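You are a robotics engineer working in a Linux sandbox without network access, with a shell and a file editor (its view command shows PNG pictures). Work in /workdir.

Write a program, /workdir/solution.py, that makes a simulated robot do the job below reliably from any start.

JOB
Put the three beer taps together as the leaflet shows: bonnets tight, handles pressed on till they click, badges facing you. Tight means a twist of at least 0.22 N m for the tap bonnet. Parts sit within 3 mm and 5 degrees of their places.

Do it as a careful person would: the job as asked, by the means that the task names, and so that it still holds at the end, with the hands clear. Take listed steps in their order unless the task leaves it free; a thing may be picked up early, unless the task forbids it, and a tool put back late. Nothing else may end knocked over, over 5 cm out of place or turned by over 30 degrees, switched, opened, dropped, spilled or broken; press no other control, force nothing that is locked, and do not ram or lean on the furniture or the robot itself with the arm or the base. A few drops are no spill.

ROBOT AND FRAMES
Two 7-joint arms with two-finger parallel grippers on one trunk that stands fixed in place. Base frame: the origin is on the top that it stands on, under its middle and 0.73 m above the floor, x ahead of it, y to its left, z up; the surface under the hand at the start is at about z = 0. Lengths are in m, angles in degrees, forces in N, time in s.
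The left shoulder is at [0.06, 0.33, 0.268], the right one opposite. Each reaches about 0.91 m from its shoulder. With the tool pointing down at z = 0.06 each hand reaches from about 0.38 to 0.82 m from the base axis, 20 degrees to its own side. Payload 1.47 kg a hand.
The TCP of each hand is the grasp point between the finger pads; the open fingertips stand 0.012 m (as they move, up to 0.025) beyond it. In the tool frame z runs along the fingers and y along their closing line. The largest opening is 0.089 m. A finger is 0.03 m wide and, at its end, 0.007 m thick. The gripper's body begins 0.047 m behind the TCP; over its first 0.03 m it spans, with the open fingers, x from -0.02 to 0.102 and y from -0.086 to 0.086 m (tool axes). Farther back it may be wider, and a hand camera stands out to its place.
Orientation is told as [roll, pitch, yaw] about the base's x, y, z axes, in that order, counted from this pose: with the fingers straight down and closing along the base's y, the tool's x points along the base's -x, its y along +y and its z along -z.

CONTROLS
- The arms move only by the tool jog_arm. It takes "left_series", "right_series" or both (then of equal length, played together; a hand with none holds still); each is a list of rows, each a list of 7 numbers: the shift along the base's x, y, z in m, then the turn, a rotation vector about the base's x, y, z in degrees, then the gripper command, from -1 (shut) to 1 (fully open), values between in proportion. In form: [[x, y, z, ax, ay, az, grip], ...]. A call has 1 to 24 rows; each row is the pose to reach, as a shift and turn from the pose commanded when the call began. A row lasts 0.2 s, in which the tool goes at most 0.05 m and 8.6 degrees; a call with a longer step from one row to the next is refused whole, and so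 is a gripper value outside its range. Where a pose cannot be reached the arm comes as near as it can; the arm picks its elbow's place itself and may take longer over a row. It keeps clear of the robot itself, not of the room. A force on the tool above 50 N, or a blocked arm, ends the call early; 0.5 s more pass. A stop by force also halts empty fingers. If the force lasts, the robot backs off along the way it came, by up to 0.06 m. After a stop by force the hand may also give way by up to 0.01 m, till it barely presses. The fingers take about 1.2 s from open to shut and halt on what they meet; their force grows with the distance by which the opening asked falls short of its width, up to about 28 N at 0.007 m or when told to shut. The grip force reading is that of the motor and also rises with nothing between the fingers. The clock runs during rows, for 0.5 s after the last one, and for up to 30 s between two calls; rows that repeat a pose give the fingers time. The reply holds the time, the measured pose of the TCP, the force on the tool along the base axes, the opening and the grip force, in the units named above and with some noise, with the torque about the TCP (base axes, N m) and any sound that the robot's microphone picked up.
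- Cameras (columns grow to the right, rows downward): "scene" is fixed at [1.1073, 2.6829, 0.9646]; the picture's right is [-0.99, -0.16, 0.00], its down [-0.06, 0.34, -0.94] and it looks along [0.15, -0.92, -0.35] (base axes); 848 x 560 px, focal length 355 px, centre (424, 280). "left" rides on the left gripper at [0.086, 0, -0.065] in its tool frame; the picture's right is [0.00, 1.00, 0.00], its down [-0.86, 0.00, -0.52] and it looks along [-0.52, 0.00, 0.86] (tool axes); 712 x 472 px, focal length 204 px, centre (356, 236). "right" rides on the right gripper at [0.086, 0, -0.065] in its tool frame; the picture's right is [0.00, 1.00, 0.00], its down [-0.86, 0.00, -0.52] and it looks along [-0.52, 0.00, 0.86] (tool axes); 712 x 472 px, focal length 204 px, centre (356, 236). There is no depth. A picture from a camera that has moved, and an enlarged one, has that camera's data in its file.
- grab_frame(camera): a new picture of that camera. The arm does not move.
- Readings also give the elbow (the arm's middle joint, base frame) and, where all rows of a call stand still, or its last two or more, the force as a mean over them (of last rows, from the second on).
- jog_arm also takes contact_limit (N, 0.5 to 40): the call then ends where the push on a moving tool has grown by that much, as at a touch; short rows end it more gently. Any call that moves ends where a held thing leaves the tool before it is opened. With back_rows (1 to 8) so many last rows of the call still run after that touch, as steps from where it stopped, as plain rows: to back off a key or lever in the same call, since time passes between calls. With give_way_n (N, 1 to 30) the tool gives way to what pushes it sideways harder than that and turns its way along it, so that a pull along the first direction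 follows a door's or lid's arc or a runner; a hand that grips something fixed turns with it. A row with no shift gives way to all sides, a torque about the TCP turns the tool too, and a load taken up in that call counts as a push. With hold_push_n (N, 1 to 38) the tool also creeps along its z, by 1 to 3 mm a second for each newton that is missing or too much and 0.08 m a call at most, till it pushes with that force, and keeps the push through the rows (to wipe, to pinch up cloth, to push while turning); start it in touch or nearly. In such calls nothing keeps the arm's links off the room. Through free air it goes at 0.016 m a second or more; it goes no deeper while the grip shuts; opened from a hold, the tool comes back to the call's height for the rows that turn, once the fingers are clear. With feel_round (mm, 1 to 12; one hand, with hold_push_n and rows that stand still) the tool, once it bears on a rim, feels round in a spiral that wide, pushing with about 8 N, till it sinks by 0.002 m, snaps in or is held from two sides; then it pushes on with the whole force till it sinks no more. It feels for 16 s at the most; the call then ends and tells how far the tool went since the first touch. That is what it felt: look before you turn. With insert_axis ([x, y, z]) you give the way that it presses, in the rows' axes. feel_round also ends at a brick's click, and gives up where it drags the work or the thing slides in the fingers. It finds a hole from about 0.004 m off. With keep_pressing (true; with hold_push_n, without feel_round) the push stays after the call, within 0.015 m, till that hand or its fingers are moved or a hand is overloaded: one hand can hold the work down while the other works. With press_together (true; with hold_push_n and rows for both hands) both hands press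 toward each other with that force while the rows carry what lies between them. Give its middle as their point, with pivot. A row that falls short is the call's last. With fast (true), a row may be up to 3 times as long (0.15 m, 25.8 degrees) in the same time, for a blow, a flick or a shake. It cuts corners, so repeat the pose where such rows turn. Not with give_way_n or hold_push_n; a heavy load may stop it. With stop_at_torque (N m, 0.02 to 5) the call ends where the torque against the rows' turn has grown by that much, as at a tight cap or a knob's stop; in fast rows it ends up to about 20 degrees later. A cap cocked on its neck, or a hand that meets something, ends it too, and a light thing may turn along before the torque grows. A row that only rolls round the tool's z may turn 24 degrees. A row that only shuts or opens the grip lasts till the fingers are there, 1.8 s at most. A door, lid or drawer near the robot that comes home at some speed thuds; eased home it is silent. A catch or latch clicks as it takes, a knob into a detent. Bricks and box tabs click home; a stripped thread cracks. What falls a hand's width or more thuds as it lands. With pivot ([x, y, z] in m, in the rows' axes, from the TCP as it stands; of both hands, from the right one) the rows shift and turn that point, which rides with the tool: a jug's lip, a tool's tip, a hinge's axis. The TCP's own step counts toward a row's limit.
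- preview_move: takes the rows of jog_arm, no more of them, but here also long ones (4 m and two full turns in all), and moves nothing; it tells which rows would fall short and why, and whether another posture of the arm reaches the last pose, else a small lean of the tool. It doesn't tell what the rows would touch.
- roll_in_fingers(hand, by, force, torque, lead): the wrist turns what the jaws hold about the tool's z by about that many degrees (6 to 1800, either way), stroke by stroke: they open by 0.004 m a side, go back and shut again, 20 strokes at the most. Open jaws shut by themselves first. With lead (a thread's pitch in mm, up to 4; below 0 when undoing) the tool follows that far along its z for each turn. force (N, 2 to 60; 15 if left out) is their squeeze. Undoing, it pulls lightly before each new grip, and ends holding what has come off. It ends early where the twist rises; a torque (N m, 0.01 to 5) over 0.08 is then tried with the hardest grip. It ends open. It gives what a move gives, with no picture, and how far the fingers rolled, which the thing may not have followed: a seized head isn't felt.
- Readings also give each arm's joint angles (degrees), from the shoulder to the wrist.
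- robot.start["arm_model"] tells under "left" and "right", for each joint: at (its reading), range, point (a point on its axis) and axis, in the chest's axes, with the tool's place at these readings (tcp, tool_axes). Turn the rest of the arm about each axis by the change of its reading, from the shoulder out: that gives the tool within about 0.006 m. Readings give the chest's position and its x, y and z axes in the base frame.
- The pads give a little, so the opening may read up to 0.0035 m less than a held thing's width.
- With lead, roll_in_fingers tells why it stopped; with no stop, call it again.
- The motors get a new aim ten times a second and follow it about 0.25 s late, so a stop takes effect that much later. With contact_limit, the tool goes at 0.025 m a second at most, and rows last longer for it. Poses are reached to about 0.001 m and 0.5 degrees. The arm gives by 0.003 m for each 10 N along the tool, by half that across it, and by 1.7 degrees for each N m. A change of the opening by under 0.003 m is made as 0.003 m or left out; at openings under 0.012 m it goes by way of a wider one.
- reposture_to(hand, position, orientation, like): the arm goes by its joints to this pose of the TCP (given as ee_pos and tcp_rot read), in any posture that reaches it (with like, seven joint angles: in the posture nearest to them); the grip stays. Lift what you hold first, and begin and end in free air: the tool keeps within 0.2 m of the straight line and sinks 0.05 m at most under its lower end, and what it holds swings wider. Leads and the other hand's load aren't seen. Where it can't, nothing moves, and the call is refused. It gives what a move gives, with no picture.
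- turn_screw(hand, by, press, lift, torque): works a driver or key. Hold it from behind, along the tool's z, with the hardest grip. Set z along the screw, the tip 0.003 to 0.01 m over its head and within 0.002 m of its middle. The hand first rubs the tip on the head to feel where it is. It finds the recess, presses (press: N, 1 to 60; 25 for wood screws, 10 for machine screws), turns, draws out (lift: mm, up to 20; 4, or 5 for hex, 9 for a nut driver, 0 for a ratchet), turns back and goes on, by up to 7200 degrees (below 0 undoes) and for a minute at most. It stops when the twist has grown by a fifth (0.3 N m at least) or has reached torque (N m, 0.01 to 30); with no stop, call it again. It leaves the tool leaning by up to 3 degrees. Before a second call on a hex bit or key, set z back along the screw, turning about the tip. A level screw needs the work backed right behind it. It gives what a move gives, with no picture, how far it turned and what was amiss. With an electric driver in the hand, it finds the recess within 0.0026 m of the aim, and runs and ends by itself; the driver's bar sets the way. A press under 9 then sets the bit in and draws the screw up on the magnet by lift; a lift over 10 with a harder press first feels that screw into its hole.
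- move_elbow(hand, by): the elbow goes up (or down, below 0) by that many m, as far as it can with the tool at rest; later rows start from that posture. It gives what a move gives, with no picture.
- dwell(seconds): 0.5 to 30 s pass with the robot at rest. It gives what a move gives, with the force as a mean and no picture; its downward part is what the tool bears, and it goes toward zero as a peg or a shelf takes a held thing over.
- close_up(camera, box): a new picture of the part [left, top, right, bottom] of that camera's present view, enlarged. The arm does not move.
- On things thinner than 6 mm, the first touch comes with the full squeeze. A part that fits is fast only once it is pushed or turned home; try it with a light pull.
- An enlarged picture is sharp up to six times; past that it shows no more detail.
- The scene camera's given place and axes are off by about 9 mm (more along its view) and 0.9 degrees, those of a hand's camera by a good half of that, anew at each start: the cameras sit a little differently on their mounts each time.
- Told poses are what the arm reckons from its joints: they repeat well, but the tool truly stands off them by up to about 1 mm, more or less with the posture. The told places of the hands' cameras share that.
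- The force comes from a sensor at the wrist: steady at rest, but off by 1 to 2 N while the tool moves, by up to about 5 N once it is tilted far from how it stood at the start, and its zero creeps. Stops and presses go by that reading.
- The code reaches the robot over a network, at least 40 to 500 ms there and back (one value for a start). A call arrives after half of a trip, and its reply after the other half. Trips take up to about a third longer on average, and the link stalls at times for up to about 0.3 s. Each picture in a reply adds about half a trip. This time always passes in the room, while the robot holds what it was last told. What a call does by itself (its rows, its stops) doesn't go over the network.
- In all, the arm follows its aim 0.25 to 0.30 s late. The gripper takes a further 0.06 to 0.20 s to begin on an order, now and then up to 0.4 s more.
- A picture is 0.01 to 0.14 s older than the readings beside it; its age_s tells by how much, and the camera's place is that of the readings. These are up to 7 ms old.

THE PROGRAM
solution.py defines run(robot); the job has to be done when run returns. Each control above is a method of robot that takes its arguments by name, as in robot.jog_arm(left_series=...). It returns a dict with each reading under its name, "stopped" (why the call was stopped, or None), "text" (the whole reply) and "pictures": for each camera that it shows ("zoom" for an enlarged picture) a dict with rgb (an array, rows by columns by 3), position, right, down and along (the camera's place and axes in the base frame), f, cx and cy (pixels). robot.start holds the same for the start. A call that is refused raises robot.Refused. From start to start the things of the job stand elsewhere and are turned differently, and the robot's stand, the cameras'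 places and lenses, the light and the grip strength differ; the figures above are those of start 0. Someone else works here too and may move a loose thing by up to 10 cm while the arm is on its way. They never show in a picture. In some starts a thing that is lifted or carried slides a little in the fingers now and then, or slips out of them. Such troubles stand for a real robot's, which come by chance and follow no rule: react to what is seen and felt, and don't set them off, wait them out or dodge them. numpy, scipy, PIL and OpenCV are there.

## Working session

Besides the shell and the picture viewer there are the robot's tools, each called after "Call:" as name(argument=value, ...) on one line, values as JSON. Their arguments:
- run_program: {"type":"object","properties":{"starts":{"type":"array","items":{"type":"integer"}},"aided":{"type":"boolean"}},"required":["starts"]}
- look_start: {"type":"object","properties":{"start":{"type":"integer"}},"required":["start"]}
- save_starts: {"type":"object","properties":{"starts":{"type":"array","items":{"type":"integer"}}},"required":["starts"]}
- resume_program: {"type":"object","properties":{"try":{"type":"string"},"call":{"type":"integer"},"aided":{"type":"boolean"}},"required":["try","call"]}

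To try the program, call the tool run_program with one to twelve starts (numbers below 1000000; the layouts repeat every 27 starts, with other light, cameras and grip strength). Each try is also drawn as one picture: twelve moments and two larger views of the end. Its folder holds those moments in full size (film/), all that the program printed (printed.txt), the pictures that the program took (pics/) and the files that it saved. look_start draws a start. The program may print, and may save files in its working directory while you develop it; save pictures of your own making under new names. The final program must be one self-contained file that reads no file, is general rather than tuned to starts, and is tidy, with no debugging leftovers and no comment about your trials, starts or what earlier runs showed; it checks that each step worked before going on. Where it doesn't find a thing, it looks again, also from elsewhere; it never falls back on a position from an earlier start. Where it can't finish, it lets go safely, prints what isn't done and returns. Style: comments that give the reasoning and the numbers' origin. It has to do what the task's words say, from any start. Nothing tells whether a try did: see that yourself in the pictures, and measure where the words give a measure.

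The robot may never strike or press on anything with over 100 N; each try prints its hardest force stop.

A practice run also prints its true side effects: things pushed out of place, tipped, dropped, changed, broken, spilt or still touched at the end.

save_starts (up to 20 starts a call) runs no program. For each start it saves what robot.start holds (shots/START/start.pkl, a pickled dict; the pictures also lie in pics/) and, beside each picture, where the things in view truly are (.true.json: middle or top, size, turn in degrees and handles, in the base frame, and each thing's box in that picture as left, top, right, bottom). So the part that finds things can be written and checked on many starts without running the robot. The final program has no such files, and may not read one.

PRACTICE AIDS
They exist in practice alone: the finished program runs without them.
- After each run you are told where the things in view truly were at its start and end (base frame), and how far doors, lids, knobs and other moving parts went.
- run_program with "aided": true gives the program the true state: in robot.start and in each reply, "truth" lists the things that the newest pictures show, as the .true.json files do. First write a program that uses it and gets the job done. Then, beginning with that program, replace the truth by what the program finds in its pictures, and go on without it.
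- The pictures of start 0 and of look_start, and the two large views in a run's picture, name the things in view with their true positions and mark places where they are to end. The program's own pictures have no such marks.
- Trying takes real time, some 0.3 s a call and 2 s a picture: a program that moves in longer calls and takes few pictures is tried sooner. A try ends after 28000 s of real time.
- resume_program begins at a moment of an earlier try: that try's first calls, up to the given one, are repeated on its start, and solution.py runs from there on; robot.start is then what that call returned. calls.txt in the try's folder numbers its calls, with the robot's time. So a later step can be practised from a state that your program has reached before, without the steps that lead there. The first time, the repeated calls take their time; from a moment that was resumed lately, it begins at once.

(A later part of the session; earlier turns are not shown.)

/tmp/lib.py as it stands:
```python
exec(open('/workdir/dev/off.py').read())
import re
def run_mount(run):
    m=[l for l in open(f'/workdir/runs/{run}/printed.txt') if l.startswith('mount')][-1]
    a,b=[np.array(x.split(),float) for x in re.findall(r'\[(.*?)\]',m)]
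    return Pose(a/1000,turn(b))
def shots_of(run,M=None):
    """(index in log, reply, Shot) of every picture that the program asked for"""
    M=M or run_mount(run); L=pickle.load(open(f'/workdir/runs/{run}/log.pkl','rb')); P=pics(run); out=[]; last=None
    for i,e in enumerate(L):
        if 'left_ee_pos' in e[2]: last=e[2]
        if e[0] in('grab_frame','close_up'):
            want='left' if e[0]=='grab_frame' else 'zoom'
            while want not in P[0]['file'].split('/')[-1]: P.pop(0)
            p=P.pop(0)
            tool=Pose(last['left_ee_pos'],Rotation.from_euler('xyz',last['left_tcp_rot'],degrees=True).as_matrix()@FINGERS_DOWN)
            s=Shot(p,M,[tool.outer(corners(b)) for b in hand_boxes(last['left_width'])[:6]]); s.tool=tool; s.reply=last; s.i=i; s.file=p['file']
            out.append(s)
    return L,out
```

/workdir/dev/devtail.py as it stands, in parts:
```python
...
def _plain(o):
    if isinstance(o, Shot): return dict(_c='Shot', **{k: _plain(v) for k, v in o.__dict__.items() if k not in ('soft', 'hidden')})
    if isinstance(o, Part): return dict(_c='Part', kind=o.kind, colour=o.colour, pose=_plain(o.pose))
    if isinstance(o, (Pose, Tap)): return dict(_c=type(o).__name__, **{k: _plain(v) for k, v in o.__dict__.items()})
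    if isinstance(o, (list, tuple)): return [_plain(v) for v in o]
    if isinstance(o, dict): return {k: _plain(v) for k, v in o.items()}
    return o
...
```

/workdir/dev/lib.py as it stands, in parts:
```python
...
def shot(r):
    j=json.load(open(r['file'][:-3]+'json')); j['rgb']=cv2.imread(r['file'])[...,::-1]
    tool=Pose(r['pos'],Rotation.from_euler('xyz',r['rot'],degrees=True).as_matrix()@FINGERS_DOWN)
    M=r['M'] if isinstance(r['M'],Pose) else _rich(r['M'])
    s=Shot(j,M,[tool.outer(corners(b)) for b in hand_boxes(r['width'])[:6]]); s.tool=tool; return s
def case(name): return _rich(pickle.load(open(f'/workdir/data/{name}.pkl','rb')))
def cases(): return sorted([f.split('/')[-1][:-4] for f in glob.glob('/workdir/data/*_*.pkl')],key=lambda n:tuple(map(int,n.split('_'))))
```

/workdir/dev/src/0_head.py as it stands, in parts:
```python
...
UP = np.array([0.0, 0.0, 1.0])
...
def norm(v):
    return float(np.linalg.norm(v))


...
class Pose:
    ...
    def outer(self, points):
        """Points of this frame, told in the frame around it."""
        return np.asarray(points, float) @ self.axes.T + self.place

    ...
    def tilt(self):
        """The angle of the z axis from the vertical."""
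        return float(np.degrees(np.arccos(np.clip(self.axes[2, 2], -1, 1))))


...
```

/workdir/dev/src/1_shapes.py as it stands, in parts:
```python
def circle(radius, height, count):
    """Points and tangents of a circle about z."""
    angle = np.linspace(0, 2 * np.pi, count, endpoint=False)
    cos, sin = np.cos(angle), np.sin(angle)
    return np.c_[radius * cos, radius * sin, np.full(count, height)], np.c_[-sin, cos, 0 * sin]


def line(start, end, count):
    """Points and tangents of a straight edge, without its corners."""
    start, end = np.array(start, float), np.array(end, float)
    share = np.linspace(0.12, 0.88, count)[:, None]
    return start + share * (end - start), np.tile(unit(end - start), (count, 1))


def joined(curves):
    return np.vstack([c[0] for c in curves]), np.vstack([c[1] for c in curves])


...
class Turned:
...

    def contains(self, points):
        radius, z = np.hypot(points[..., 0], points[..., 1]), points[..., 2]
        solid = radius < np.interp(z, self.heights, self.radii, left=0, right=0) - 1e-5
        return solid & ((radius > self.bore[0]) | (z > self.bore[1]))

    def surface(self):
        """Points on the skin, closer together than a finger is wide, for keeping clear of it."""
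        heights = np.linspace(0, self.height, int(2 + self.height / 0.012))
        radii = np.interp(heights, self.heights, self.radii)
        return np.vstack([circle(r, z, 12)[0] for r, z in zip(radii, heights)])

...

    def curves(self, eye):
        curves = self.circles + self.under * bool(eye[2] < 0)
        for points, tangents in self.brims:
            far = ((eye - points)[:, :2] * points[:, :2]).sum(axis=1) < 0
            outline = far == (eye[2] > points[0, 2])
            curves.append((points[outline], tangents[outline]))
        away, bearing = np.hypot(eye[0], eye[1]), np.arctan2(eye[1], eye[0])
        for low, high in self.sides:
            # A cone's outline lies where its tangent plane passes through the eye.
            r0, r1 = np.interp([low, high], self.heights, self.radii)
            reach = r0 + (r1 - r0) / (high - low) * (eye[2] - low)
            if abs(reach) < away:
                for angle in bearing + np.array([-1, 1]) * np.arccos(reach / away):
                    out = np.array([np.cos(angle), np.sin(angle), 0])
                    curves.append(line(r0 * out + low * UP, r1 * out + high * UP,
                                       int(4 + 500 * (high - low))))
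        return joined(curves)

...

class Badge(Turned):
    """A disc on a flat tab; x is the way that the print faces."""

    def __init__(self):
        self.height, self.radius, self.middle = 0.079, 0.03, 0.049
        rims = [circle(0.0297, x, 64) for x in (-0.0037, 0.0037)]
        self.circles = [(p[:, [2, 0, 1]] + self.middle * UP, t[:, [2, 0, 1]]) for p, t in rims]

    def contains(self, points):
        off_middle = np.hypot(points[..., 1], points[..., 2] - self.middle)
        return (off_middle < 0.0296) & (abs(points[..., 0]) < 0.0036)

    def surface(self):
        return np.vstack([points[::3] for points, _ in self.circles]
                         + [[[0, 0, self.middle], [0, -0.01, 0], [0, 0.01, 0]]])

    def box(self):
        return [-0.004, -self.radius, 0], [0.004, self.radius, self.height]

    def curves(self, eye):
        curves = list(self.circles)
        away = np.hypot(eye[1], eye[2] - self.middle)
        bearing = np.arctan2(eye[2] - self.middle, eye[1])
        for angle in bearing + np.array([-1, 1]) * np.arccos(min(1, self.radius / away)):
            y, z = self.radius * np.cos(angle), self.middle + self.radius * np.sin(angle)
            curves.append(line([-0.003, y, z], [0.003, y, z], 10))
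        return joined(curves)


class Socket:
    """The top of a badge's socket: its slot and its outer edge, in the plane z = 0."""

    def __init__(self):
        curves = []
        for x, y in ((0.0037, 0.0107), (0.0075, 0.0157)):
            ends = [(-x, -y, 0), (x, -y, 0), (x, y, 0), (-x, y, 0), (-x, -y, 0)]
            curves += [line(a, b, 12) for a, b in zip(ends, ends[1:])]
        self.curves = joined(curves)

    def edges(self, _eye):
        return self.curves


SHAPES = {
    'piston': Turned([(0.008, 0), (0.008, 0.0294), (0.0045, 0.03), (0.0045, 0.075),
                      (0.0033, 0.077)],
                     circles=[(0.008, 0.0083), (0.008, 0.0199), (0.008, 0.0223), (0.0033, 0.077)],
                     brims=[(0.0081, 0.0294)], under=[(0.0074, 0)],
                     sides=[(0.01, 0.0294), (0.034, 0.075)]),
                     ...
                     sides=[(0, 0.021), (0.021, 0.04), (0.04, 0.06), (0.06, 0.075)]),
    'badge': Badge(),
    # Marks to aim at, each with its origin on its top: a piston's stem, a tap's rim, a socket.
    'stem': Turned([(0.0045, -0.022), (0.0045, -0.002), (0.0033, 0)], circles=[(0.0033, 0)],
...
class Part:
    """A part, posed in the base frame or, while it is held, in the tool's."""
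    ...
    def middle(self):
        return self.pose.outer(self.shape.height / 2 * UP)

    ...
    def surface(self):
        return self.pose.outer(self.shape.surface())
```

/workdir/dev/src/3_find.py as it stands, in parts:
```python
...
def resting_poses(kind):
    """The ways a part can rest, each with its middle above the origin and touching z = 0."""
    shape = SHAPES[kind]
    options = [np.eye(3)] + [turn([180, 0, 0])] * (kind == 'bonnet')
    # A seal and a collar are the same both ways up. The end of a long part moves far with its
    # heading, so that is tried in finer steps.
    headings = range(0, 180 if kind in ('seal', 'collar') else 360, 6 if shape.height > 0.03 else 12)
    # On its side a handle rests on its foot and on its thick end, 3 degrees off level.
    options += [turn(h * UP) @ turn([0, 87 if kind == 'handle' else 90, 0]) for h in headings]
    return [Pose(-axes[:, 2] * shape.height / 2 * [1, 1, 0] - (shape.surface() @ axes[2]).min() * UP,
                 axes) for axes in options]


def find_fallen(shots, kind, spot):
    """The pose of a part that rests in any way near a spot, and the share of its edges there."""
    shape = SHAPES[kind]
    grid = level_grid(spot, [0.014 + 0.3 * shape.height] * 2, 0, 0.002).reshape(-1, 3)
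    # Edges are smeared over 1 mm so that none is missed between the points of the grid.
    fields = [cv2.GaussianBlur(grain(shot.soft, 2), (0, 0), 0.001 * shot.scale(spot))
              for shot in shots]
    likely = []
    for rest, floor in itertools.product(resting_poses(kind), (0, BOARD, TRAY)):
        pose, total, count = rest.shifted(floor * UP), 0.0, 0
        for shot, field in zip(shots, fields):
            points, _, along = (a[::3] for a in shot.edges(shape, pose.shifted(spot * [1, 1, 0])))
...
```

View /tmp/a.png

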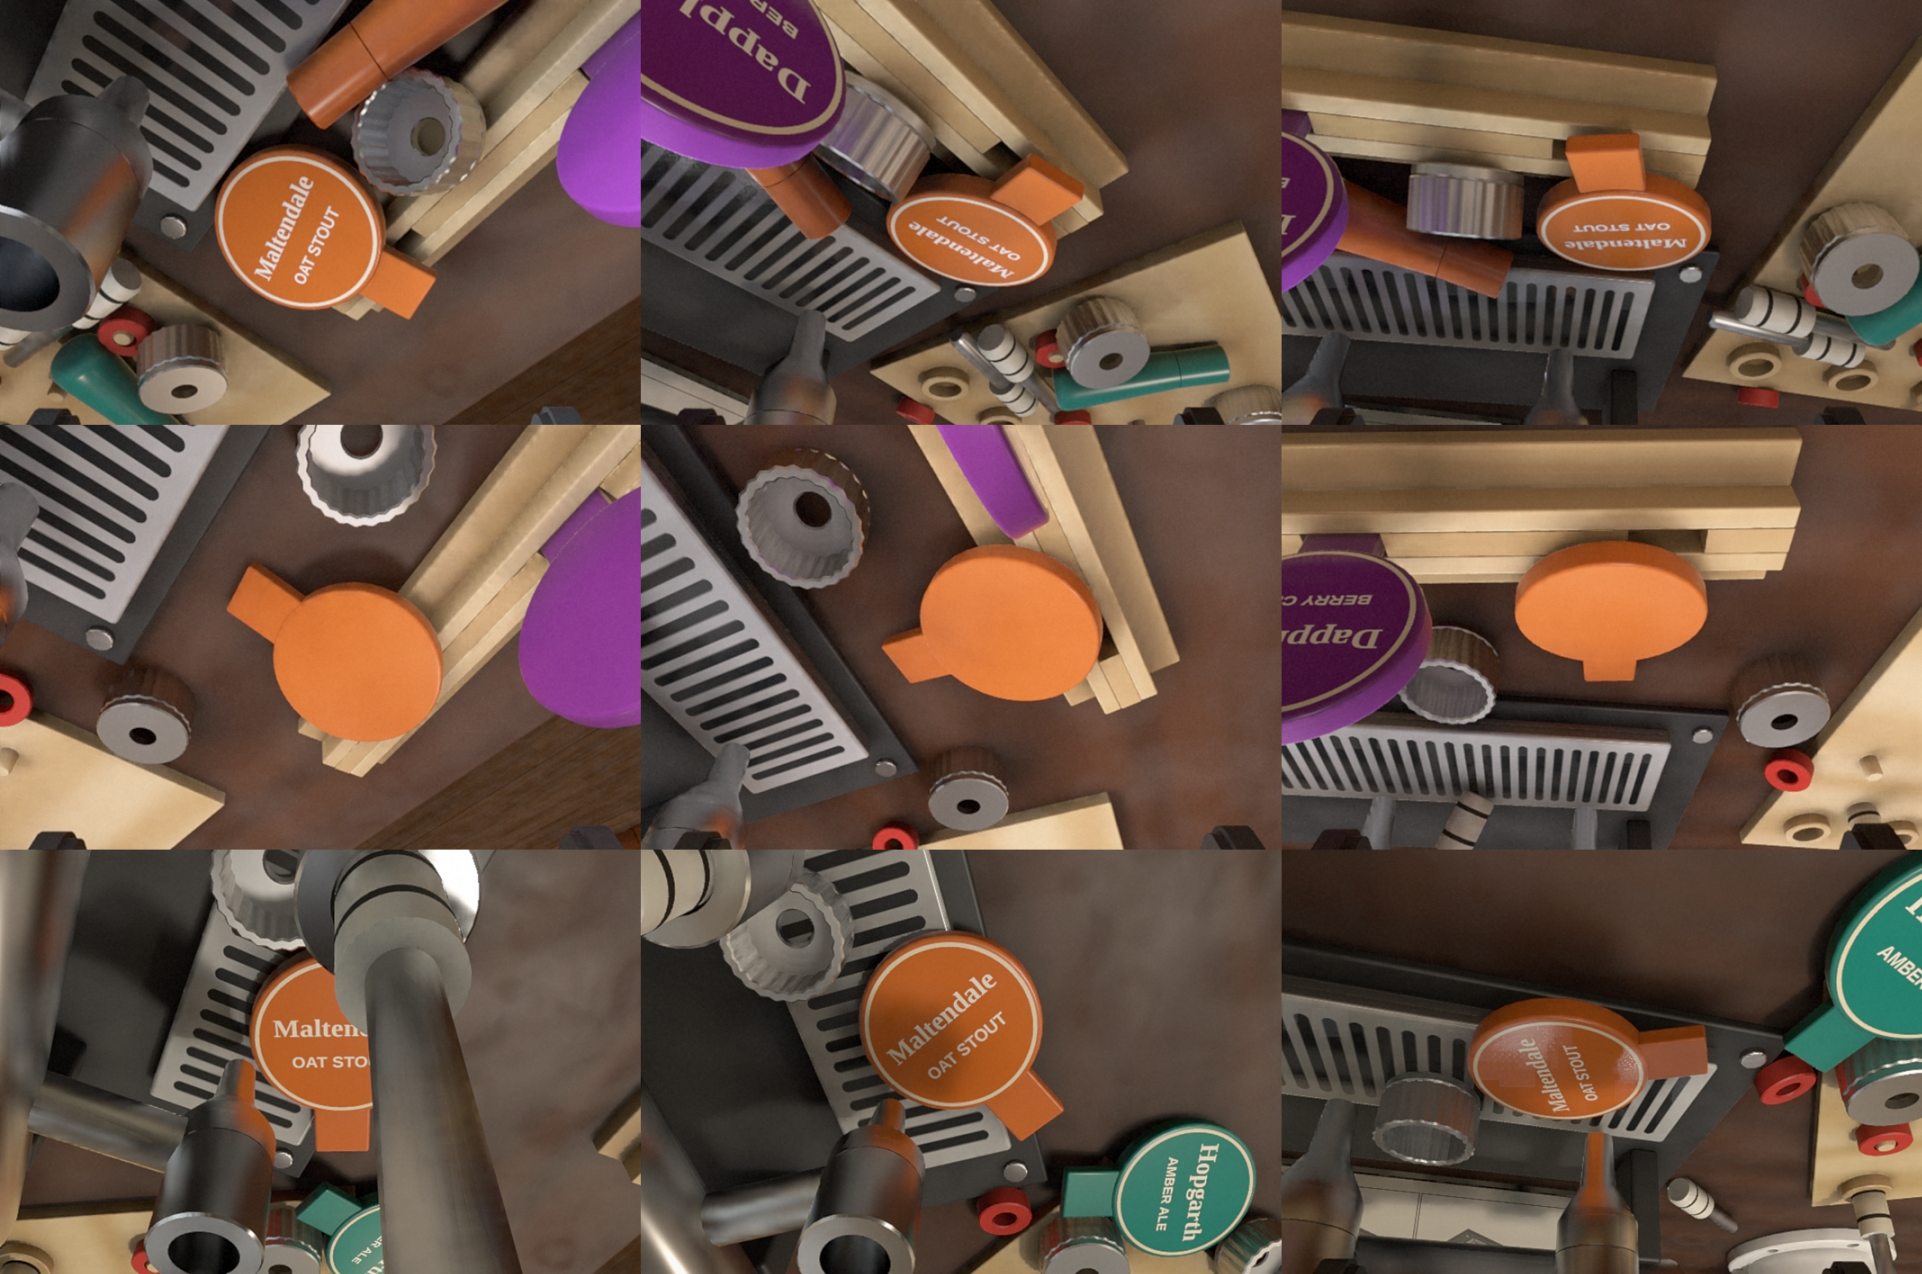

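```bash
cd /workdir; cp -r dev/src dev/src_028; python3 - <<'EOF'
import re
p='dev/src/1_shapes.py'; s=open(p).read()
old=s[s.index("    def contains(self, points):\n        radius, z"):s.index("    def curves(self, eye):\n        curves = self.circles + self.under")]
new='''    def distance(self, points):
        """About how far points are outside the outline; below 0 within it."""
        z = points[..., 2]
        beside = np.hypot(points[..., 0], points[..., 1]) - np.interp(z, self.heights, self.radii)
        return np.maximum(beside, np.maximum(self.heights[0] - z, z - self.height))

    def contains(self, points):
        radius, z = np.hypot(points[..., 0], points[..., 1]), points[..., 2]
        hollow = (radius < self.bore[0]) & (z < self.bore[1])
        return (self.distance(points) < -1e-5) & ~hollow

    @functools.cached_property
    def skin(self):
        """Points on the skin, closer together than a finger is thick, for keeping clear of it."""
        heights = np.linspace(0, self.height, int(2 + self.height / 0.008))
        radii = np.interp(heights, self.heights, self.radii)
        return np.vstack([circle(r, z, 16)[0] for r, z in zip(radii, heights)])

'''
s=s.replace(old,new)
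old=s[s.index("class Badge(Turned):"):s.index("class Socket:")]
new='''class Badge(Turned):
    """A disc on a flat tab; x is the way that the print faces. In a slot the tab does not show."""

    def __init__(self, tab_shows):
        self.height, self.radius, self.middle = 0.079, 0.03, 0.049
        rims = [circle(0.0297, x, 64) for x in (-0.0037, 0.0037)]
        self.circles = [(p[:, [2, 0, 1]] + self.middle * UP, t[:, [2, 0, 1]]) for p, t in rims]
        ends = [(-0.01, 0.02), (-0.01, 0), (0.01, 0), (0.01, 0.02)]
        tab = [line((x, *a), (x, *b), 10) for x in (-0.003, 0.003) for a, b in zip(ends, ends[1:])]
        self.skin = np.vstack([points[::2] for points, _ in self.circles]
                              + [points[::3] for points, _ in tab])
        self.circles += tab * tab_shows

    def distance(self, points):
        x, y, z = np.moveaxis(points, -1, 0)
        disc = np.maximum(np.hypot(y, z - self.middle) - self.radius, abs(x) - 0.004)
        tab = np.max([abs(x) - 0.0033, abs(y) - 0.0103, -z - 0.0003, z - self.middle], axis=0)
        return np.minimum(disc, tab)

    def contains(self, points):
        # The edges are drawn 0.3 mm inside the outline, as they are rounded.
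        return self.distance(points) < -0.0004

    def curves(self, eye):
        curves = list(self.circles)
        away = np.hypot(eye[1], eye[2] - self.middle)
        bearing = np.arctan2(eye[2] - self.middle, eye[1])
        for angle in bearing + np.array([-1, 1]) * np.arccos(min(1, self.radius / away)):
            y, z = self.radius * np.cos(angle), self.middle + self.radius * np.sin(angle)
            curves.append(line([-0.003, y, z], [0.003, y, z], 10))
        return joined(curves)


'''
s=s.replace(old,new)
s=s.replace("    'badge': Badge(),\n","    'badge': Badge(tab_shows=False),\n    'whole badge': Badge(tab_shows=True),\n")
s=s.replace("self.pose.outer(self.shape.surface())","self.pose.outer(self.shape.skin)")
open(p,'w').write(s)
p='dev/src/3_find.py'; s=open(p).read()
s=s.replace("(shape.surface() @ axes[2])","(shape.skin @ axes[2])")
s=s.replace('''and the share of its edges there."""
    shape = SHAPES[kind]
''','''and the share of its edges there."""
    shape = SHAPES['whole badge' if kind == 'badge' else kind]
''')
open(p,'w').write(s)
EOF
cat > /tmp/e1.py <<'EOF'
exec(open('/workdir/dev/lib.py').read())
import io,contextlib
out={}
for n in cases()[int(sys.argv[1])::2]:
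    c=case(n)
    if c['spot'] is None or len(c['close'])<2: continue
    t=[t for t in c['new'] if c['kind'] in t['name']][0]
    S=[shot(r) for r in c['close']]; t0=time.time()
    with contextlib.redirect_stdout(io.StringIO()) as f: pose,sup=find_fallen(S,c['kind'],c['spot'])
    p=Part(c['kind'],c['colour'],pose); out[n]=(_plain(pose),sup)
    print(n,c['kind'],t['centre'],t['tilt'],'| err %.1f tilt %.0f sup %.2f'%(norm(p.middle()-t['centre'])*1000,pose.tilt(),sup),len(S),'%.0fs'%(time.time()-t0),flush=True)
pickle.dump(out,open(f'/tmp/fit{sys.argv[1]}.pkl','wb'))
EOF
export OMP_NUM_THREADS=1 OPENBLAS_NUM_THREADS=1; (python3 /tmp/e1.py 0 > /tmp/o0.txt 2>&1 & python3 /tmp/e1.py 1 > /tmp/o1.txt 2>&1; wait); cat /tmp/o0.txt /tmp/o1.txt | sort -k2,2 -s | tr -d ',[]'
```

```text
0_10 badge 0.19 0.55 0.14 0 | err 126.6 tilt 83 sup 0.22 4 6s
1_10 badge 0.335 0.536 0.02 107 | err 2.0 tilt 101 sup 0.41 4 6s
2_10 badge 0.398 0.643 0.017 106 | err 1.2 tilt 105 sup 0.75 4 6s
3_9 badge 0.389 0.523 0.048 0 | err 29.3 tilt 89 sup 0.29 4 6s
4_10 badge 0.322 0.64 0.013 93 | err 1.3 tilt 91 sup 0.49 4 6s
6_11 badge 0.378 0.638 0.048 0 | err 11.9 tilt 4 sup 0.20 4 6s
7_11 badge 0.19 0.64 0.14 0 | err 104.4 tilt 1 sup 0.28 3 4s
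13_10 badge 0.373 0.599 0.048 0 | err 59.9 tilt 92 sup 0.18 4 6s
17_10 badge 0.347 0.479 0.011 97 | err 1.5 tilt 95 sup 0.41 4 6s
19_10 badge 0.36 0.551 0.016 70 | err 3.6 tilt 85 sup 0.31 4 6s
0_11 badge 0.128 0.765 0.028 130 | err 20.7 tilt 91 sup 0.33 4 6s
1_11 badge 0.359 0.638 0.048 0 | err 1.0 tilt 1 sup 0.57 4 6s
3_10 badge 0.404 0.612 0.048 0 | err 68.5 tilt 86 sup 0.72 4 5s
6_10 badge 0.388 0.548 0.048 0 | err 45.4 tilt 88 sup 0.21 4 6s
7_10 badge 0.245 1.109 0.004 90 | err 8.9 tilt 93 sup 0.61 2 3s
12_10 badge 0.32 0.571 0.012 103 | err 2.4 tilt 95 sup 0.41 4 6s
13_11 badge 0.341 0.515 0.048 0 | err 59.5 tilt 91 sup 0.21 4 6s
17_11 badge 0.291 0.562 0.019 90 | err 0.4 tilt 90 sup 0.61 4 6s
19_11 badge 0.19 0.55 0.14 0 | err 112.6 tilt 5 sup 0.34 2 3s
1_4 bonnet 0.333 0.586 0.02 135 | err 30.5 tilt 88 sup 0.36 4 2s
2_4 bonnet 0.24 0.701 0.033 87 | err 19.4 tilt 85 sup 0.35 4 2s
3_3 bonnet 0.344 0.309 0.019 0 | err 24.5 tilt 84 sup 0.31 4 2s
4_4 bonnet 0.321 0.439 0.011 180 | err 0.2 tilt 179 sup 0.61 4 2s
6_5 bonnet 0.345 0.372 0.049 0 | err 37.4 tilt 64 sup 0.37 4 2s
7_5 bonnet 0.259 0.645 0.161 45 | err 130.0 tilt 91 sup 0.33 4 2s
12_5 bonnet 0.26 0.73 0.113 0 | err 83.1 tilt 92 sup 0.30 4 2s
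13_4 bonnet 0.349 0.274 0.019 0 | err 34.8 tilt 179 sup 0.71 4 2s
17_4 bonnet 0.25 0.612 0.026 180 | err 0.8 tilt 179 sup 0.61 4 2s
0_5 bonnet 0.26 0.73 0.113 0 | err 99.0 tilt 86 sup 0.28 4 2s
1_5 bonnet 0.327 0.449 0.023 16 | err 1.3 tilt 16 sup 0.81 4 2s
2_5 bonnet 0.348 0.359 0.019 0 | err 0.4 tilt 0 sup 0.89 4 2s
3_4 bonnet 0.313 0.36 0.019 0 | err 26.3 tilt 82 sup 0.25 4 2s
4_5 bonnet 0.376 0.422 0.017 90 | err 1.1 tilt 90 sup 0.65 4 2s
6_4 bonnet 0.26 0.64 0.113 0 | err 90.8 tilt 85 sup 0.49 4 2s
7_4 bonnet 0.26 0.522 0.026 180 | err 0.7 tilt 180 sup 0.70 4 2s
12_4 bonnet 0.26 0.55 0.113 0 | err 81.4 tilt 86 sup 0.32 4 2s
17_5 bonnet 0.386 0.432 0.015 165 | err 0.4 tilt 165 sup 0.70 4 2s
19_5 bonnet 0.323 0.476 0.011 0 | err 1.1 tilt 0 sup 0.90 4 2s
0_6 collar 0.29 0.893 0.014 0 | err 21.0 tilt 0 sup 0.89 4 1s
1_6 collar 0.272 0.829 0.014 0 | err 20.1 tilt 1 sup 0.93 4 1s
2_6 collar 0.142 0.612 0.01 90 | err 0.6 tilt 88 sup 0.80 4 1s
3_5 collar 0.301 0.975 0.014 0 | err 8.8 tilt 12 sup 0.18 4 1s
4_6 collar 0.356 0.902 0.014 0 | err 1.1 tilt 1 sup 0.96 4 1s
6_7 collar 0.373 0.876 0.014 0 | err 3.9 tilt 84 sup 0.20 4 1s
7_7 collar 0.333 0.714 0.01 90 | err 1.5 tilt 89 sup 0.71 4 1s
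13_6 collar 0.325 0.948 0.014 0 | err 3.9 tilt 81 sup 0.15 4 1s
17_6 collar 0.287 0.937 0.014 0 | err 1.1 tilt 1 sup 0.89 4 1s
19_6 collar 0.34 0.935 0.014 0 | err 9.9 tilt 7 sup 0.21 4 1s
0_7 collar 0.292 0.885 0.019 144 | err 1.7 tilt 36 sup 0.81 4 1s
1_7 collar 0.272 0.867 0.018 90 | err 1.1 tilt 91 sup 0.88 4 1s
2_7 collar 0.352 0.83 0.018 93 | err 0.7 tilt 85 sup 0.81 4 1s
3_6 collar 0.31 0.921 0.014 0 | err 9.0 tilt 7 sup 0.22 4 1s
4_7 collar 0.373 0.825 0.014 0 | err 0.5 tilt 0 sup 0.94 4 1s
6_6 collar 0.387 0.929 0.014 0 | err 27.9 tilt 102 sup 0.19 4 1s
7_6 collar 0.452 0.892 0.01 90 | err 2.1 tilt 90 sup 0.84 4 1s
12_6 collar 0.329 0.87 0.014 0 | err 0.9 tilt 0 sup 0.93 4 1s
13_7 collar 0.336 0.894 0.014 0 | err 11.0 tilt 3 sup 0.22 4 1s
17_7 collar 0.321 0.791 0.006 0 | err 0.4 tilt 1 sup 0.81 4 1s
19_7 collar 0.333 0.767 0.01 90 | err 1.1 tilt 91 sup 0.75 4 1s
0_8 handle 0.239 0.82 0.049 0 | err 1.5 tilt 0 sup 0.79 4 6s
1_8 handle 0.322 0.407 0.019 87 | err 0.7 tilt 87 sup 0.82 4 6s
2_8 handle 0.339 0.743 0.011 87 | err 1.2 tilt 87 sup 0.85 4 6s
3_7 handle 0.245 0.91 0.049 0 | err 52.5 tilt 93 sup 0.28 4 6s
4_8 handle 0.251 0.932 0.011 87 | err 0.5 tilt 87 sup 0.80 4 6s
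6_9 handle 0.324 0.947 0.049 0 | err 46.9 tilt 84 sup 0.33 4 6s
7_9 handle 0.296 0.847 0.015 94 | err 2.1 tilt 94 sup 0.88 4 6s
12_9 handle 0.285 0.92 0.018 86 | err 49.6 tilt 0 sup 0.93 4 6s
13_8 handle 0.261 0.934 0.049 0 | err 51.4 tilt 90 sup 0.36 4 6s
17_8 handle 0.379 0.682 0.011 87 | err 1.0 tilt 87 sup 0.84 4 6s
0_9 handle 0.235 0.93 0.049 0 | err 1.5 tilt 0 sup 0.67 4 6s
1_9 handle 0.312 0.61 0.017 100 | err 1.4 tilt 99 sup 0.72 4 6s
3_8 handle 0.236 0.964 0.049 0 | err 62.4 tilt 89 sup 0.39 4 6s
4_9 handle 0.314 0.673 0.022 94 | err 1.1 tilt 94 sup 0.77 4 6s
7_8 handle 0.356 0.812 0.011 87 | err 1.8 tilt 87 sup 0.79 4 6s
12_8 handle 0.306 0.857 0.019 87 | err 43.9 tilt 0 sup 0.80 4 6s
13_9 handle 0.272 0.881 0.049 0 | err 60.7 tilt 96 sup 0.26 4 6s
17_9 handle 0.306 0.77 0.016 96 | err 0.9 tilt 96 sup 0.79 4 6s
19_9 handle 0.356 0.673 0.025 112 | err 46.9 tilt 86 sup 0.37 4 6s
0_0 piston 0.359 0.612 0.008 90 | err 1.4 tilt 90 sup 0.78 4 8s
1_0 piston 0.28 0.44 0.016 90 | err 1.2 tilt 90 sup 0.75 4 7s
2_0 piston 0.271 0.449 0.016 89 | err 0.9 tilt 89 sup 0.87 4 7s
3_1 piston 0.238 0.312 0.047 0 | err 1.2 tilt 0 sup 0.71 4 6s
4_0 piston 0.318 0.609 0.008 90 | err 1.0 tilt 91 sup 0.61 4 6s
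6_1 piston 0.21 0.434 0.008 90 | err 0.5 tilt 90 sup 0.86 4 7s
7_1 piston 0.258 0.641 0.14 4 | err 125.8 tilt 90 sup 0.28 4 7s
10_1 piston 0.321 0.407 0.047 0 | err 0.5 tilt 0 sup 0.90 4 7s
12_1 piston 0.352 0.51 0.008 90 | err 1.1 tilt 90 sup 0.85 4 7s
13_0 piston 0.257 0.425 0.011 85 | err 0.8 tilt 85 sup 0.86 4 7s
17_0 piston 0.26 0.64 0.14 0 | err 135.1 tilt 89 sup 0.26 4 7s
19_0 piston 0.233 0.615 0.05 37 | err 27.2 tilt 3 sup 0.34 4 6s
0_1 piston 0.25 0.32 0.016 91 | err 1.3 tilt 91 sup 0.80 4 8s
1_1 piston 0.27 0.451 0.016 90 | err 16.8 tilt 90 sup 0.80 4 7s
2_1 piston 0.282 0.823 0.013 91 | err 0.6 tilt 91 sup 0.78 4 6s
3_0 piston 0.284 0.422 0.068 0 | err 13.4 tilt 0 sup 0.66 4 6s
4_1 piston 0.319 0.542 0.013 90 | err 0.6 tilt 90 sup 0.68 4 6s
6_0 piston 0.211 0.469 0.008 90 | err 0.4 tilt 90 sup 0.72 4 7s
7_0 piston 0.218 0.458 0.013 90 | err 1.1 tilt 90 sup 0.66 4 6s
10_0 piston 0.208 0.433 0.008 90 | err 1.0 tilt 90 sup 0.70 4 7s
12_0 piston 0.174 0.634 0.013 90 | err 1.0 tilt 90 sup 0.76 4 7s
13_1 piston 0.254 0.629 0.144 0 | err 139.3 tilt 97 sup 0.37 4 7s
17_1 piston 0.146 0.454 0.008 90 | err 0.5 tilt 90 sup 0.70 4 7s
19_1 piston 0.239 0.396 0.047 0 | err 0.9 tilt 0 sup 0.83 4 7s
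0_2 seal 0.284 0.584 0.02 0 | err 0.8 tilt 2 sup 0.89 4 1s
1_2 seal 0.197 0.438 0.009 29 | err 1.1 tilt 30 sup 0.93 4 1s
2_2 seal 0.381 0.352 0.019 87 | err 0.8 tilt 92 sup 0.83 4 1s
4_2 seal 0.323 0.404 0.013 0 | err 0.1 tilt 1 sup 0.79 4 1s
6_3 seal 0.283 0.371 0.013 0 | err 0.6 tilt 1 sup 0.97 4 1s
7_3 seal 0.27 0.458 0.005 0 | err 0.5 tilt 1 sup 0.90 4 1s
12_3 seal 0.322 0.471 0.013 0 | err 0.6 tilt 0 sup 0.97 4 1s
13_2 seal 0.286 0.277 0.043 1 | err 38.3 tilt 10 sup 0.22 4 1s
17_2 seal 0.298 0.485 0.011 171 | err 0.4 tilt 10 sup 0.70 4 1s
19_2 seal 0.272 0.451 0.009 152 | err 0.8 tilt 28 sup 0.79 4 1s
0_3 seal 0.274 0.348 0.013 0 | err 1.1 tilt 0 sup 0.86 4 1s
1_3 seal 0.267 0.4 0.018 34 | err 16.5 tilt 86 sup 0.37 4 1s
2_3 seal 0.259 0.698 0.02 0 | err 0.3 tilt 1 sup 0.94 4 1s
3_2 seal 0.174 0.74 0.01 180 | err 1.1 tilt 1 sup 0.50 4 1s
4_3 seal 0.358 0.757 0.005 0 | err 0.8 tilt 0 sup 0.98 4 1s
6_2 seal 0.16 0.46 0.011 90 | err 1.0 tilt 90 sup 0.83 4 1s
7_2 seal 0.284 0.645 0.02 0 | err 1.0 tilt 1 sup 0.89 4 1s
12_2 seal 0.216 0.906 0.005 0 | err 0.6 tilt 0 sup 0.97 4 1s
13_3 seal 0.283 0.388 0.013 0 | err 24.7 tilt 101 sup 0.20 4 1s
17_3 seal 0.291 0.375 0.013 0 | err 0.4 tilt 1 sup 0.84 4 1s
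19_3 seal 0.248 0.774 0.015 33 | err 0.8 tilt 33 sup 0.96 4 1s
```

```bash
cd /workdir; ls; ls dev dev/src; wc -l dev/src/*.py; cat dev/build.py
```

```text
data
dev
pics
runs
shots
solution.py
start0
dev:
ba.py
base.py
build.py
devtail.py
dry.py
exp.py
lib.py
mkdata.py
off.py
sheet.py
src
src_028
src_old
truth.py
vis.py
x_drops.py
x_release.py

dev/src:
0_head.py
1_shapes.py
2_vision.py
3_find.py
4_hand.py
5_space.py
6_plan.py
7_job.py
   91 dev/src/0_head.py
  187 dev/src/1_shapes.py
  202 dev/src/2_vision.py
  262 dev/src/3_find.py
  290 dev/src/4_hand.py
  133 dev/src/5_space.py
  128 dev/src/6_plan.py
  664 dev/src/7_job.py
 1957 total
import sys,glob
src=''.join(open(f).read() for f in sorted(glob.glob('/workdir/dev/src/*.py')))
if 'final' in sys.argv:
    src=''.join(l for l in src.splitlines(True) if not l.rstrip().endswith('#dbg'))
else:
    src+=open('/workdir/dev/devtail.py').read()
    for a in sys.argv[1:]: src+=open(a).read()
compile(src,'solution.py','exec'); open('/workdir/solution.py','w').write(src); print(len(src.splitlines()),'lines')
```

```bash
cd /workdir/dev/src; cat 0_head.py 1_shapes.py
```

```text
"""Put the three beer taps together with the left arm, as the leaflet shows.

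The hand camera is first calibrated on the scene itself. The font, the loose parts and the
leaflet's colours are then found in its pictures, and the parts go on in the leaflet's order:
pistons, seals, bonnets, collars, handles, badges. Each part is measured from close by before it
is taken, is guided home by force, and is looked at again once the fingers are off it. A part that
has gone from its place or out of the fingers is searched for and, if need be, stood up again.

Lengths are in m, angles in degrees and forces in N. Sizes of the parts and of the font were
measured on them in enlarged pictures; those of the robot come from its description and its
arm_model.
"""
import collections
import contextlib
import functools
import itertools

import cv2
import numpy as np
from scipy.optimize import least_squares
from scipy.spatial.transform import Rotation


# ------------------------------------------------------------------------------------------------
# Geometry
# ------------------------------------------------------------------------------------------------

UP = np.array([0.0, 0.0, 1.0])


def turn(vector):
    """Rotation matrix of a rotation vector in degrees."""
    return Rotation.from_rotvec(np.asarray(vector, float), degrees=True).as_matrix()


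def turn_between(start, end):
    """Rotation vector in degrees that takes the axes start to the axes end."""
    return Rotation.from_matrix(end @ start.T).as_rotvec(degrees=True)


def unit(v):
    return v / np.maximum(np.linalg.norm(v, axis=-1, keepdims=True), 1e-12)


def norm(v):
    return float(np.linalg.norm(v))


def heading(v):
    """The angle of a vector about the vertical, from the base's x."""
    return float(np.degrees(np.arctan2(v[1], v[0])))


def wrapped(angle, near=0.0):
    """The same angle, within half a turn of another."""
    return (angle - near + 180) % 360 - 180 + near


class Pose:
    """A place and three axes (the columns of a matrix)."""

    def __init__(self, place, axes=np.eye(3)):
        self.place = np.array(place, float)
        self.axes = np.array(axes, float)

    def outer(self, points):
        """Points of this frame, told in the frame around it."""
        return np.asarray(points, float) @ self.axes.T + self.place

    def inner(self, points):
        """Points of the frame around it, told in this frame."""
        return (np.asarray(points, float) - self.place) @ self.axes

    def __matmul__(self, other):
        return Pose(self.outer(other.place), self.axes @ other.axes)

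    def inverse(self):
        return Pose(self.inner(np.zeros(3)), self.axes.T)

    def shifted(self, shift):
        return Pose(self.place + shift, self.axes)

    def tilt(self):
        """The angle of the z axis from the vertical."""
        return float(np.degrees(np.arccos(np.clip(self.axes[2, 2], -1, 1))))


def level_grid(middle, half, height, step):
    """Points of a level grid, rows along x and columns along y."""
    xs, ys = (m + np.arange(-h, h + step / 2, step) for m, h in zip(middle, half))
    return np.stack(np.broadcast_arrays(xs[:, None], ys[None], height), -1)


def circle(radius, height, count):
    """Points and tangents of a circle about z."""
    angle = np.linspace(0, 2 * np.pi, count, endpoint=False)
    cos, sin = np.cos(angle), np.sin(angle)
    return np.c_[radius * cos, radius * sin, np.full(count, height)], np.c_[-sin, cos, 0 * sin]


def line(start, end, count):
    """Points and tangents of a straight edge, without its corners."""
    start, end = np.array(start, float), np.array(end, float)
    share = np.linspace(0.12, 0.88, count)[:, None]
    return start + share * (end - start), np.tile(unit(end - start), (count, 1))


def joined(curves):
    return np.vstack([c[0] for c in curves]), np.vstack([c[1] for c in curves])


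# ------------------------------------------------------------------------------------------------
# The things of the job. A part's frame has its origin under its foot and z along its axis.
# ------------------------------------------------------------------------------------------------

class Turned:
    """A turned part, given by its outline as (radius, height) and by what shows as edges.

    circles are crisp from all round, brims are rounded and show only against the background,
    under lists circles seen only from below, sides the heights between which the flank shows,
    and bore the radius and depth of a hollow in the foot.
    """

    def __init__(self, outline, circles, brims=(), under=(), sides=(), bore=(0, 0)):
        self.radii, self.heights = np.array(outline, float).T
        self.height, self.radius = self.heights[-1], self.radii.max()
        self.circles, self.brims, self.under = (
            [circle(r, z, int(24 + 2400 * r)) for r, z in group]
            for group in (circles, brims, under))
        self.sides, self.bore = sides, bore

    def distance(self, points):
        """About how far points are outside the outline; below 0 within it."""
        z = points[..., 2]
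        beside = np.hypot(points[..., 0], points[..., 1]) - np.interp(z, self.heights, self.radii)
        return np.maximum(beside, np.maximum(self.heights[0] - z, z - self.height))

    def contains(self, points):
        radius, z = np.hypot(points[..., 0], points[..., 1]), points[..., 2]
        hollow = (radius < self.bore[0]) & (z < self.bore[1])
        return (self.distance(points) < -1e-5) & ~hollow

    def skin(self):
        """Points on the skin, closer together than a finger is thick, for keeping clear of it."""
        heights = np.linspace(0, self.height, int(2 + self.height / 0.008))
        radii = np.interp(heights, self.heights, self.radii)
        return np.vstack([circle(r, z, 16)[0] for r, z in zip(radii, heights)])

    def curves(self, eye):
        curves = self.circles + self.under * bool(eye[2] < 0)
        for points, tangents in self.brims:
            far = ((eye - points)[:, :2] * points[:, :2]).sum(axis=1) < 0
            outline = far == (eye[2] > points[0, 2])
            curves.append((points[outline], tangents[outline]))
        away, bearing = np.hypot(eye[0], eye[1]), np.arctan2(eye[1], eye[0])
        for low, high in self.sides:
            # A cone's outline lies where its tangent plane passes through the eye.
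            r0, r1 = np.interp([low, high], self.heights, self.radii)
            reach = r0 + (r1 - r0) / (high - low) * (eye[2] - low)
            if abs(reach) < away:
                for angle in bearing + np.array([-1, 1]) * np.arccos(reach / away):
                    out = np.array([np.cos(angle), np.sin(angle), 0])
                    curves.append(line(r0 * out + low * UP, r1 * out + high * UP,
                                       int(4 + 500 * (high - low))))
        return joined(curves)

    def edges(self, eye):
        """Points and tangents of the edges seen from eye, all in the part's own frame."""
        points, tangents = self.curves(eye)
        steps = np.geomspace(0.0003, 0.1, 40)[:, None]
        sight = points[:, None] + steps * unit(eye - points)[:, None]
        seen = ~self.contains(sight).any(axis=1)
        return points[seen], tangents[seen]


class Badge(Turned):
    """A disc on a flat tab; x is the way that the print faces. In a slot the tab does not show."""

    def __init__(self, tab_shows):
        self.height, self.radius, self.middle = 0.079, 0.03, 0.049
        rims = [circle(0.0297, x, 64) for x in (-0.0037, 0.0037)]
        self.circles = [(p[:, [2, 0, 1]] + self.middle * UP, t[:, [2, 0, 1]]) for p, t in rims]
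        ends = [(-0.01, 0.02), (-0.01, 0), (0.01, 0), (0.01, 0.02)]
        tab = [line((x, *a), (x, *b), 10) for x in (-0.003, 0.003) for a, b in zip(ends, ends[1:])]
        self.skin = np.vstack([points[::2] for points, _ in self.circles]
                              + [points[::3] for points, _ in tab])
        self.circles += tab * tab_shows

    def distance(self, points):
        x, y, z = np.moveaxis(points, -1, 0)
        disc = np.maximum(np.hypot(y, z - self.middle) - self.radius, abs(x) - 0.004)
        tab = np.max([abs(x) - 0.0033, abs(y) - 0.0103, -z - 0.0003, z - self.middle], axis=0)
        return np.minimum(disc, tab)

    def contains(self, points):
        # The edges are drawn 0.3 mm inside the outline, as they are rounded.
        return self.distance(points) < -0.0004

    def curves(self, eye):
        curves = list(self.circles)
        away = np.hypot(eye[1], eye[2] - self.middle)
        bearing = np.arctan2(eye[2] - self.middle, eye[1])
        for angle in bearing + np.array([-1, 1]) * np.arccos(min(1, self.radius / away)):
            y, z = self.radius * np.cos(angle), self.middle + self.radius * np.sin(angle)
            curves.append(line([-0.003, y, z], [0.003, y, z], 10))
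        return joined(curves)


class Socket:
    """The top of a badge's socket: its slot and its outer edge, in the plane z = 0."""

    def __init__(self):
        curves = []
        for x, y in ((0.0037, 0.0107), (0.0075, 0.0157)):
            ends = [(-x, -y, 0), (x, -y, 0), (x, y, 0), (-x, y, 0), (-x, -y, 0)]
            curves += [line(a, b, 12) for a, b in zip(ends, ends[1:])]
        self.curves = joined(curves)

    def edges(self, _eye):
        return self.curves


SHAPES = {
    'piston': Turned([(0.008, 0), (0.008, 0.0294), (0.0045, 0.03), (0.0045, 0.075),
                      (0.0033, 0.077)],
                     circles=[(0.008, 0.0083), (0.008, 0.0199), (0.008, 0.0223), (0.0033, 0.077)],
                     brims=[(0.0081, 0.0294)], under=[(0.0074, 0)],
                     sides=[(0.01, 0.0294), (0.034, 0.075)]),
    'seal': Turned([(0.0109, 0), (0.0109, 0.0085), (0.0104, 0.009)],
                   circles=[(0.011, 0.0004), (0.005, 0.009)], brims=[(0.0109, 0.0085)],
                   under=[(0.005, 0)], sides=[(0, 0.0085)]),
    # The bonnet's flank mirrors what is round it, so only its end faces give edges.
    'bonnet': Turned([(0.0174, 0), (0.0174, 0.0204), (0.0168, 0.021)],
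                     circles=[(0.0174, 0.0204), (0.0053, 0.021)],
                     under=[(0.0174, 0), (0.0148, 0), (0.0053, 0.018)], bore=(0.0149, 0.0181)),
    'collar': Turned([(0.01, 0), (0.01, 0.0113), (0.0093, 0.012)],
                     circles=[(0.01, 0.0005), (0.005, 0.012)], brims=[(0.01, 0.0113)],
                     under=[(0.005, 0)], sides=[(0, 0.0113)]),
    'handle': Turned([(0.0087, 0), (0.0089, 0.021), (0.0101, 0.04), (0.0118, 0.06),
                      (0.0125, 0.075), (0.0123, 0.079), (0.009, 0.082)],
                     circles=[(0.0087, 0)], brims=[(0.0123, 0.079)],
                     sides=[(0, 0.021), (0.021, 0.04), (0.04, 0.06), (0.06, 0.075)]),
    'badge': Badge(tab_shows=False),
    'whole badge': Badge(tab_shows=True),
    # Marks to aim at, each with its origin on its top: a piston's stem, a tap's rim, a socket.
    'stem': Turned([(0.0045, -0.022), (0.0045, -0.002), (0.0033, 0)], circles=[(0.0033, 0)],
                   sides=[(-0.012, -0.002)]),
    'rim': Turned([(0.0134, -0.001), (0.0134, 0)], circles=[(0.0134, 0), (0.0084, 0)]),
    'socket': Socket(),
}

# The font's frame has its origin on the counter under the middle tap and x out of its front.
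BOARD = 0.008                           # thickness of the boards that the parts stand on
TRAY = 0.016                            # top of the drip tray
RIM = 0.106                             # height of the taps' open rims
PITCH = 0.09                            # from tap to tap
SOCKET_BACK, SOCKET_TOP = 0.07, 0.117   # a badge's socket: behind its tap, above the counter
STEM_TOP = 0.047                        # a seated piston's end above the rim
COLOURS = ('teal', 'orange', 'purple')


class Part:
    """A part, posed in the base frame or, while it is held, in the tool's."""

    def __init__(self, kind, colour, pose):
        self.kind, self.colour, self.pose = kind, colour, pose
        self.shape = SHAPES[kind]

    def middle(self):
        return self.pose.outer(self.shape.height / 2 * UP)

    def extent(self):
        """Half the size of a picture, round the middle, that takes in the part."""
        return max(0.45 * self.shape.height, self.shape.radius) + 0.012

    def surface(self):
        return self.pose.outer(self.shape.skin)
```

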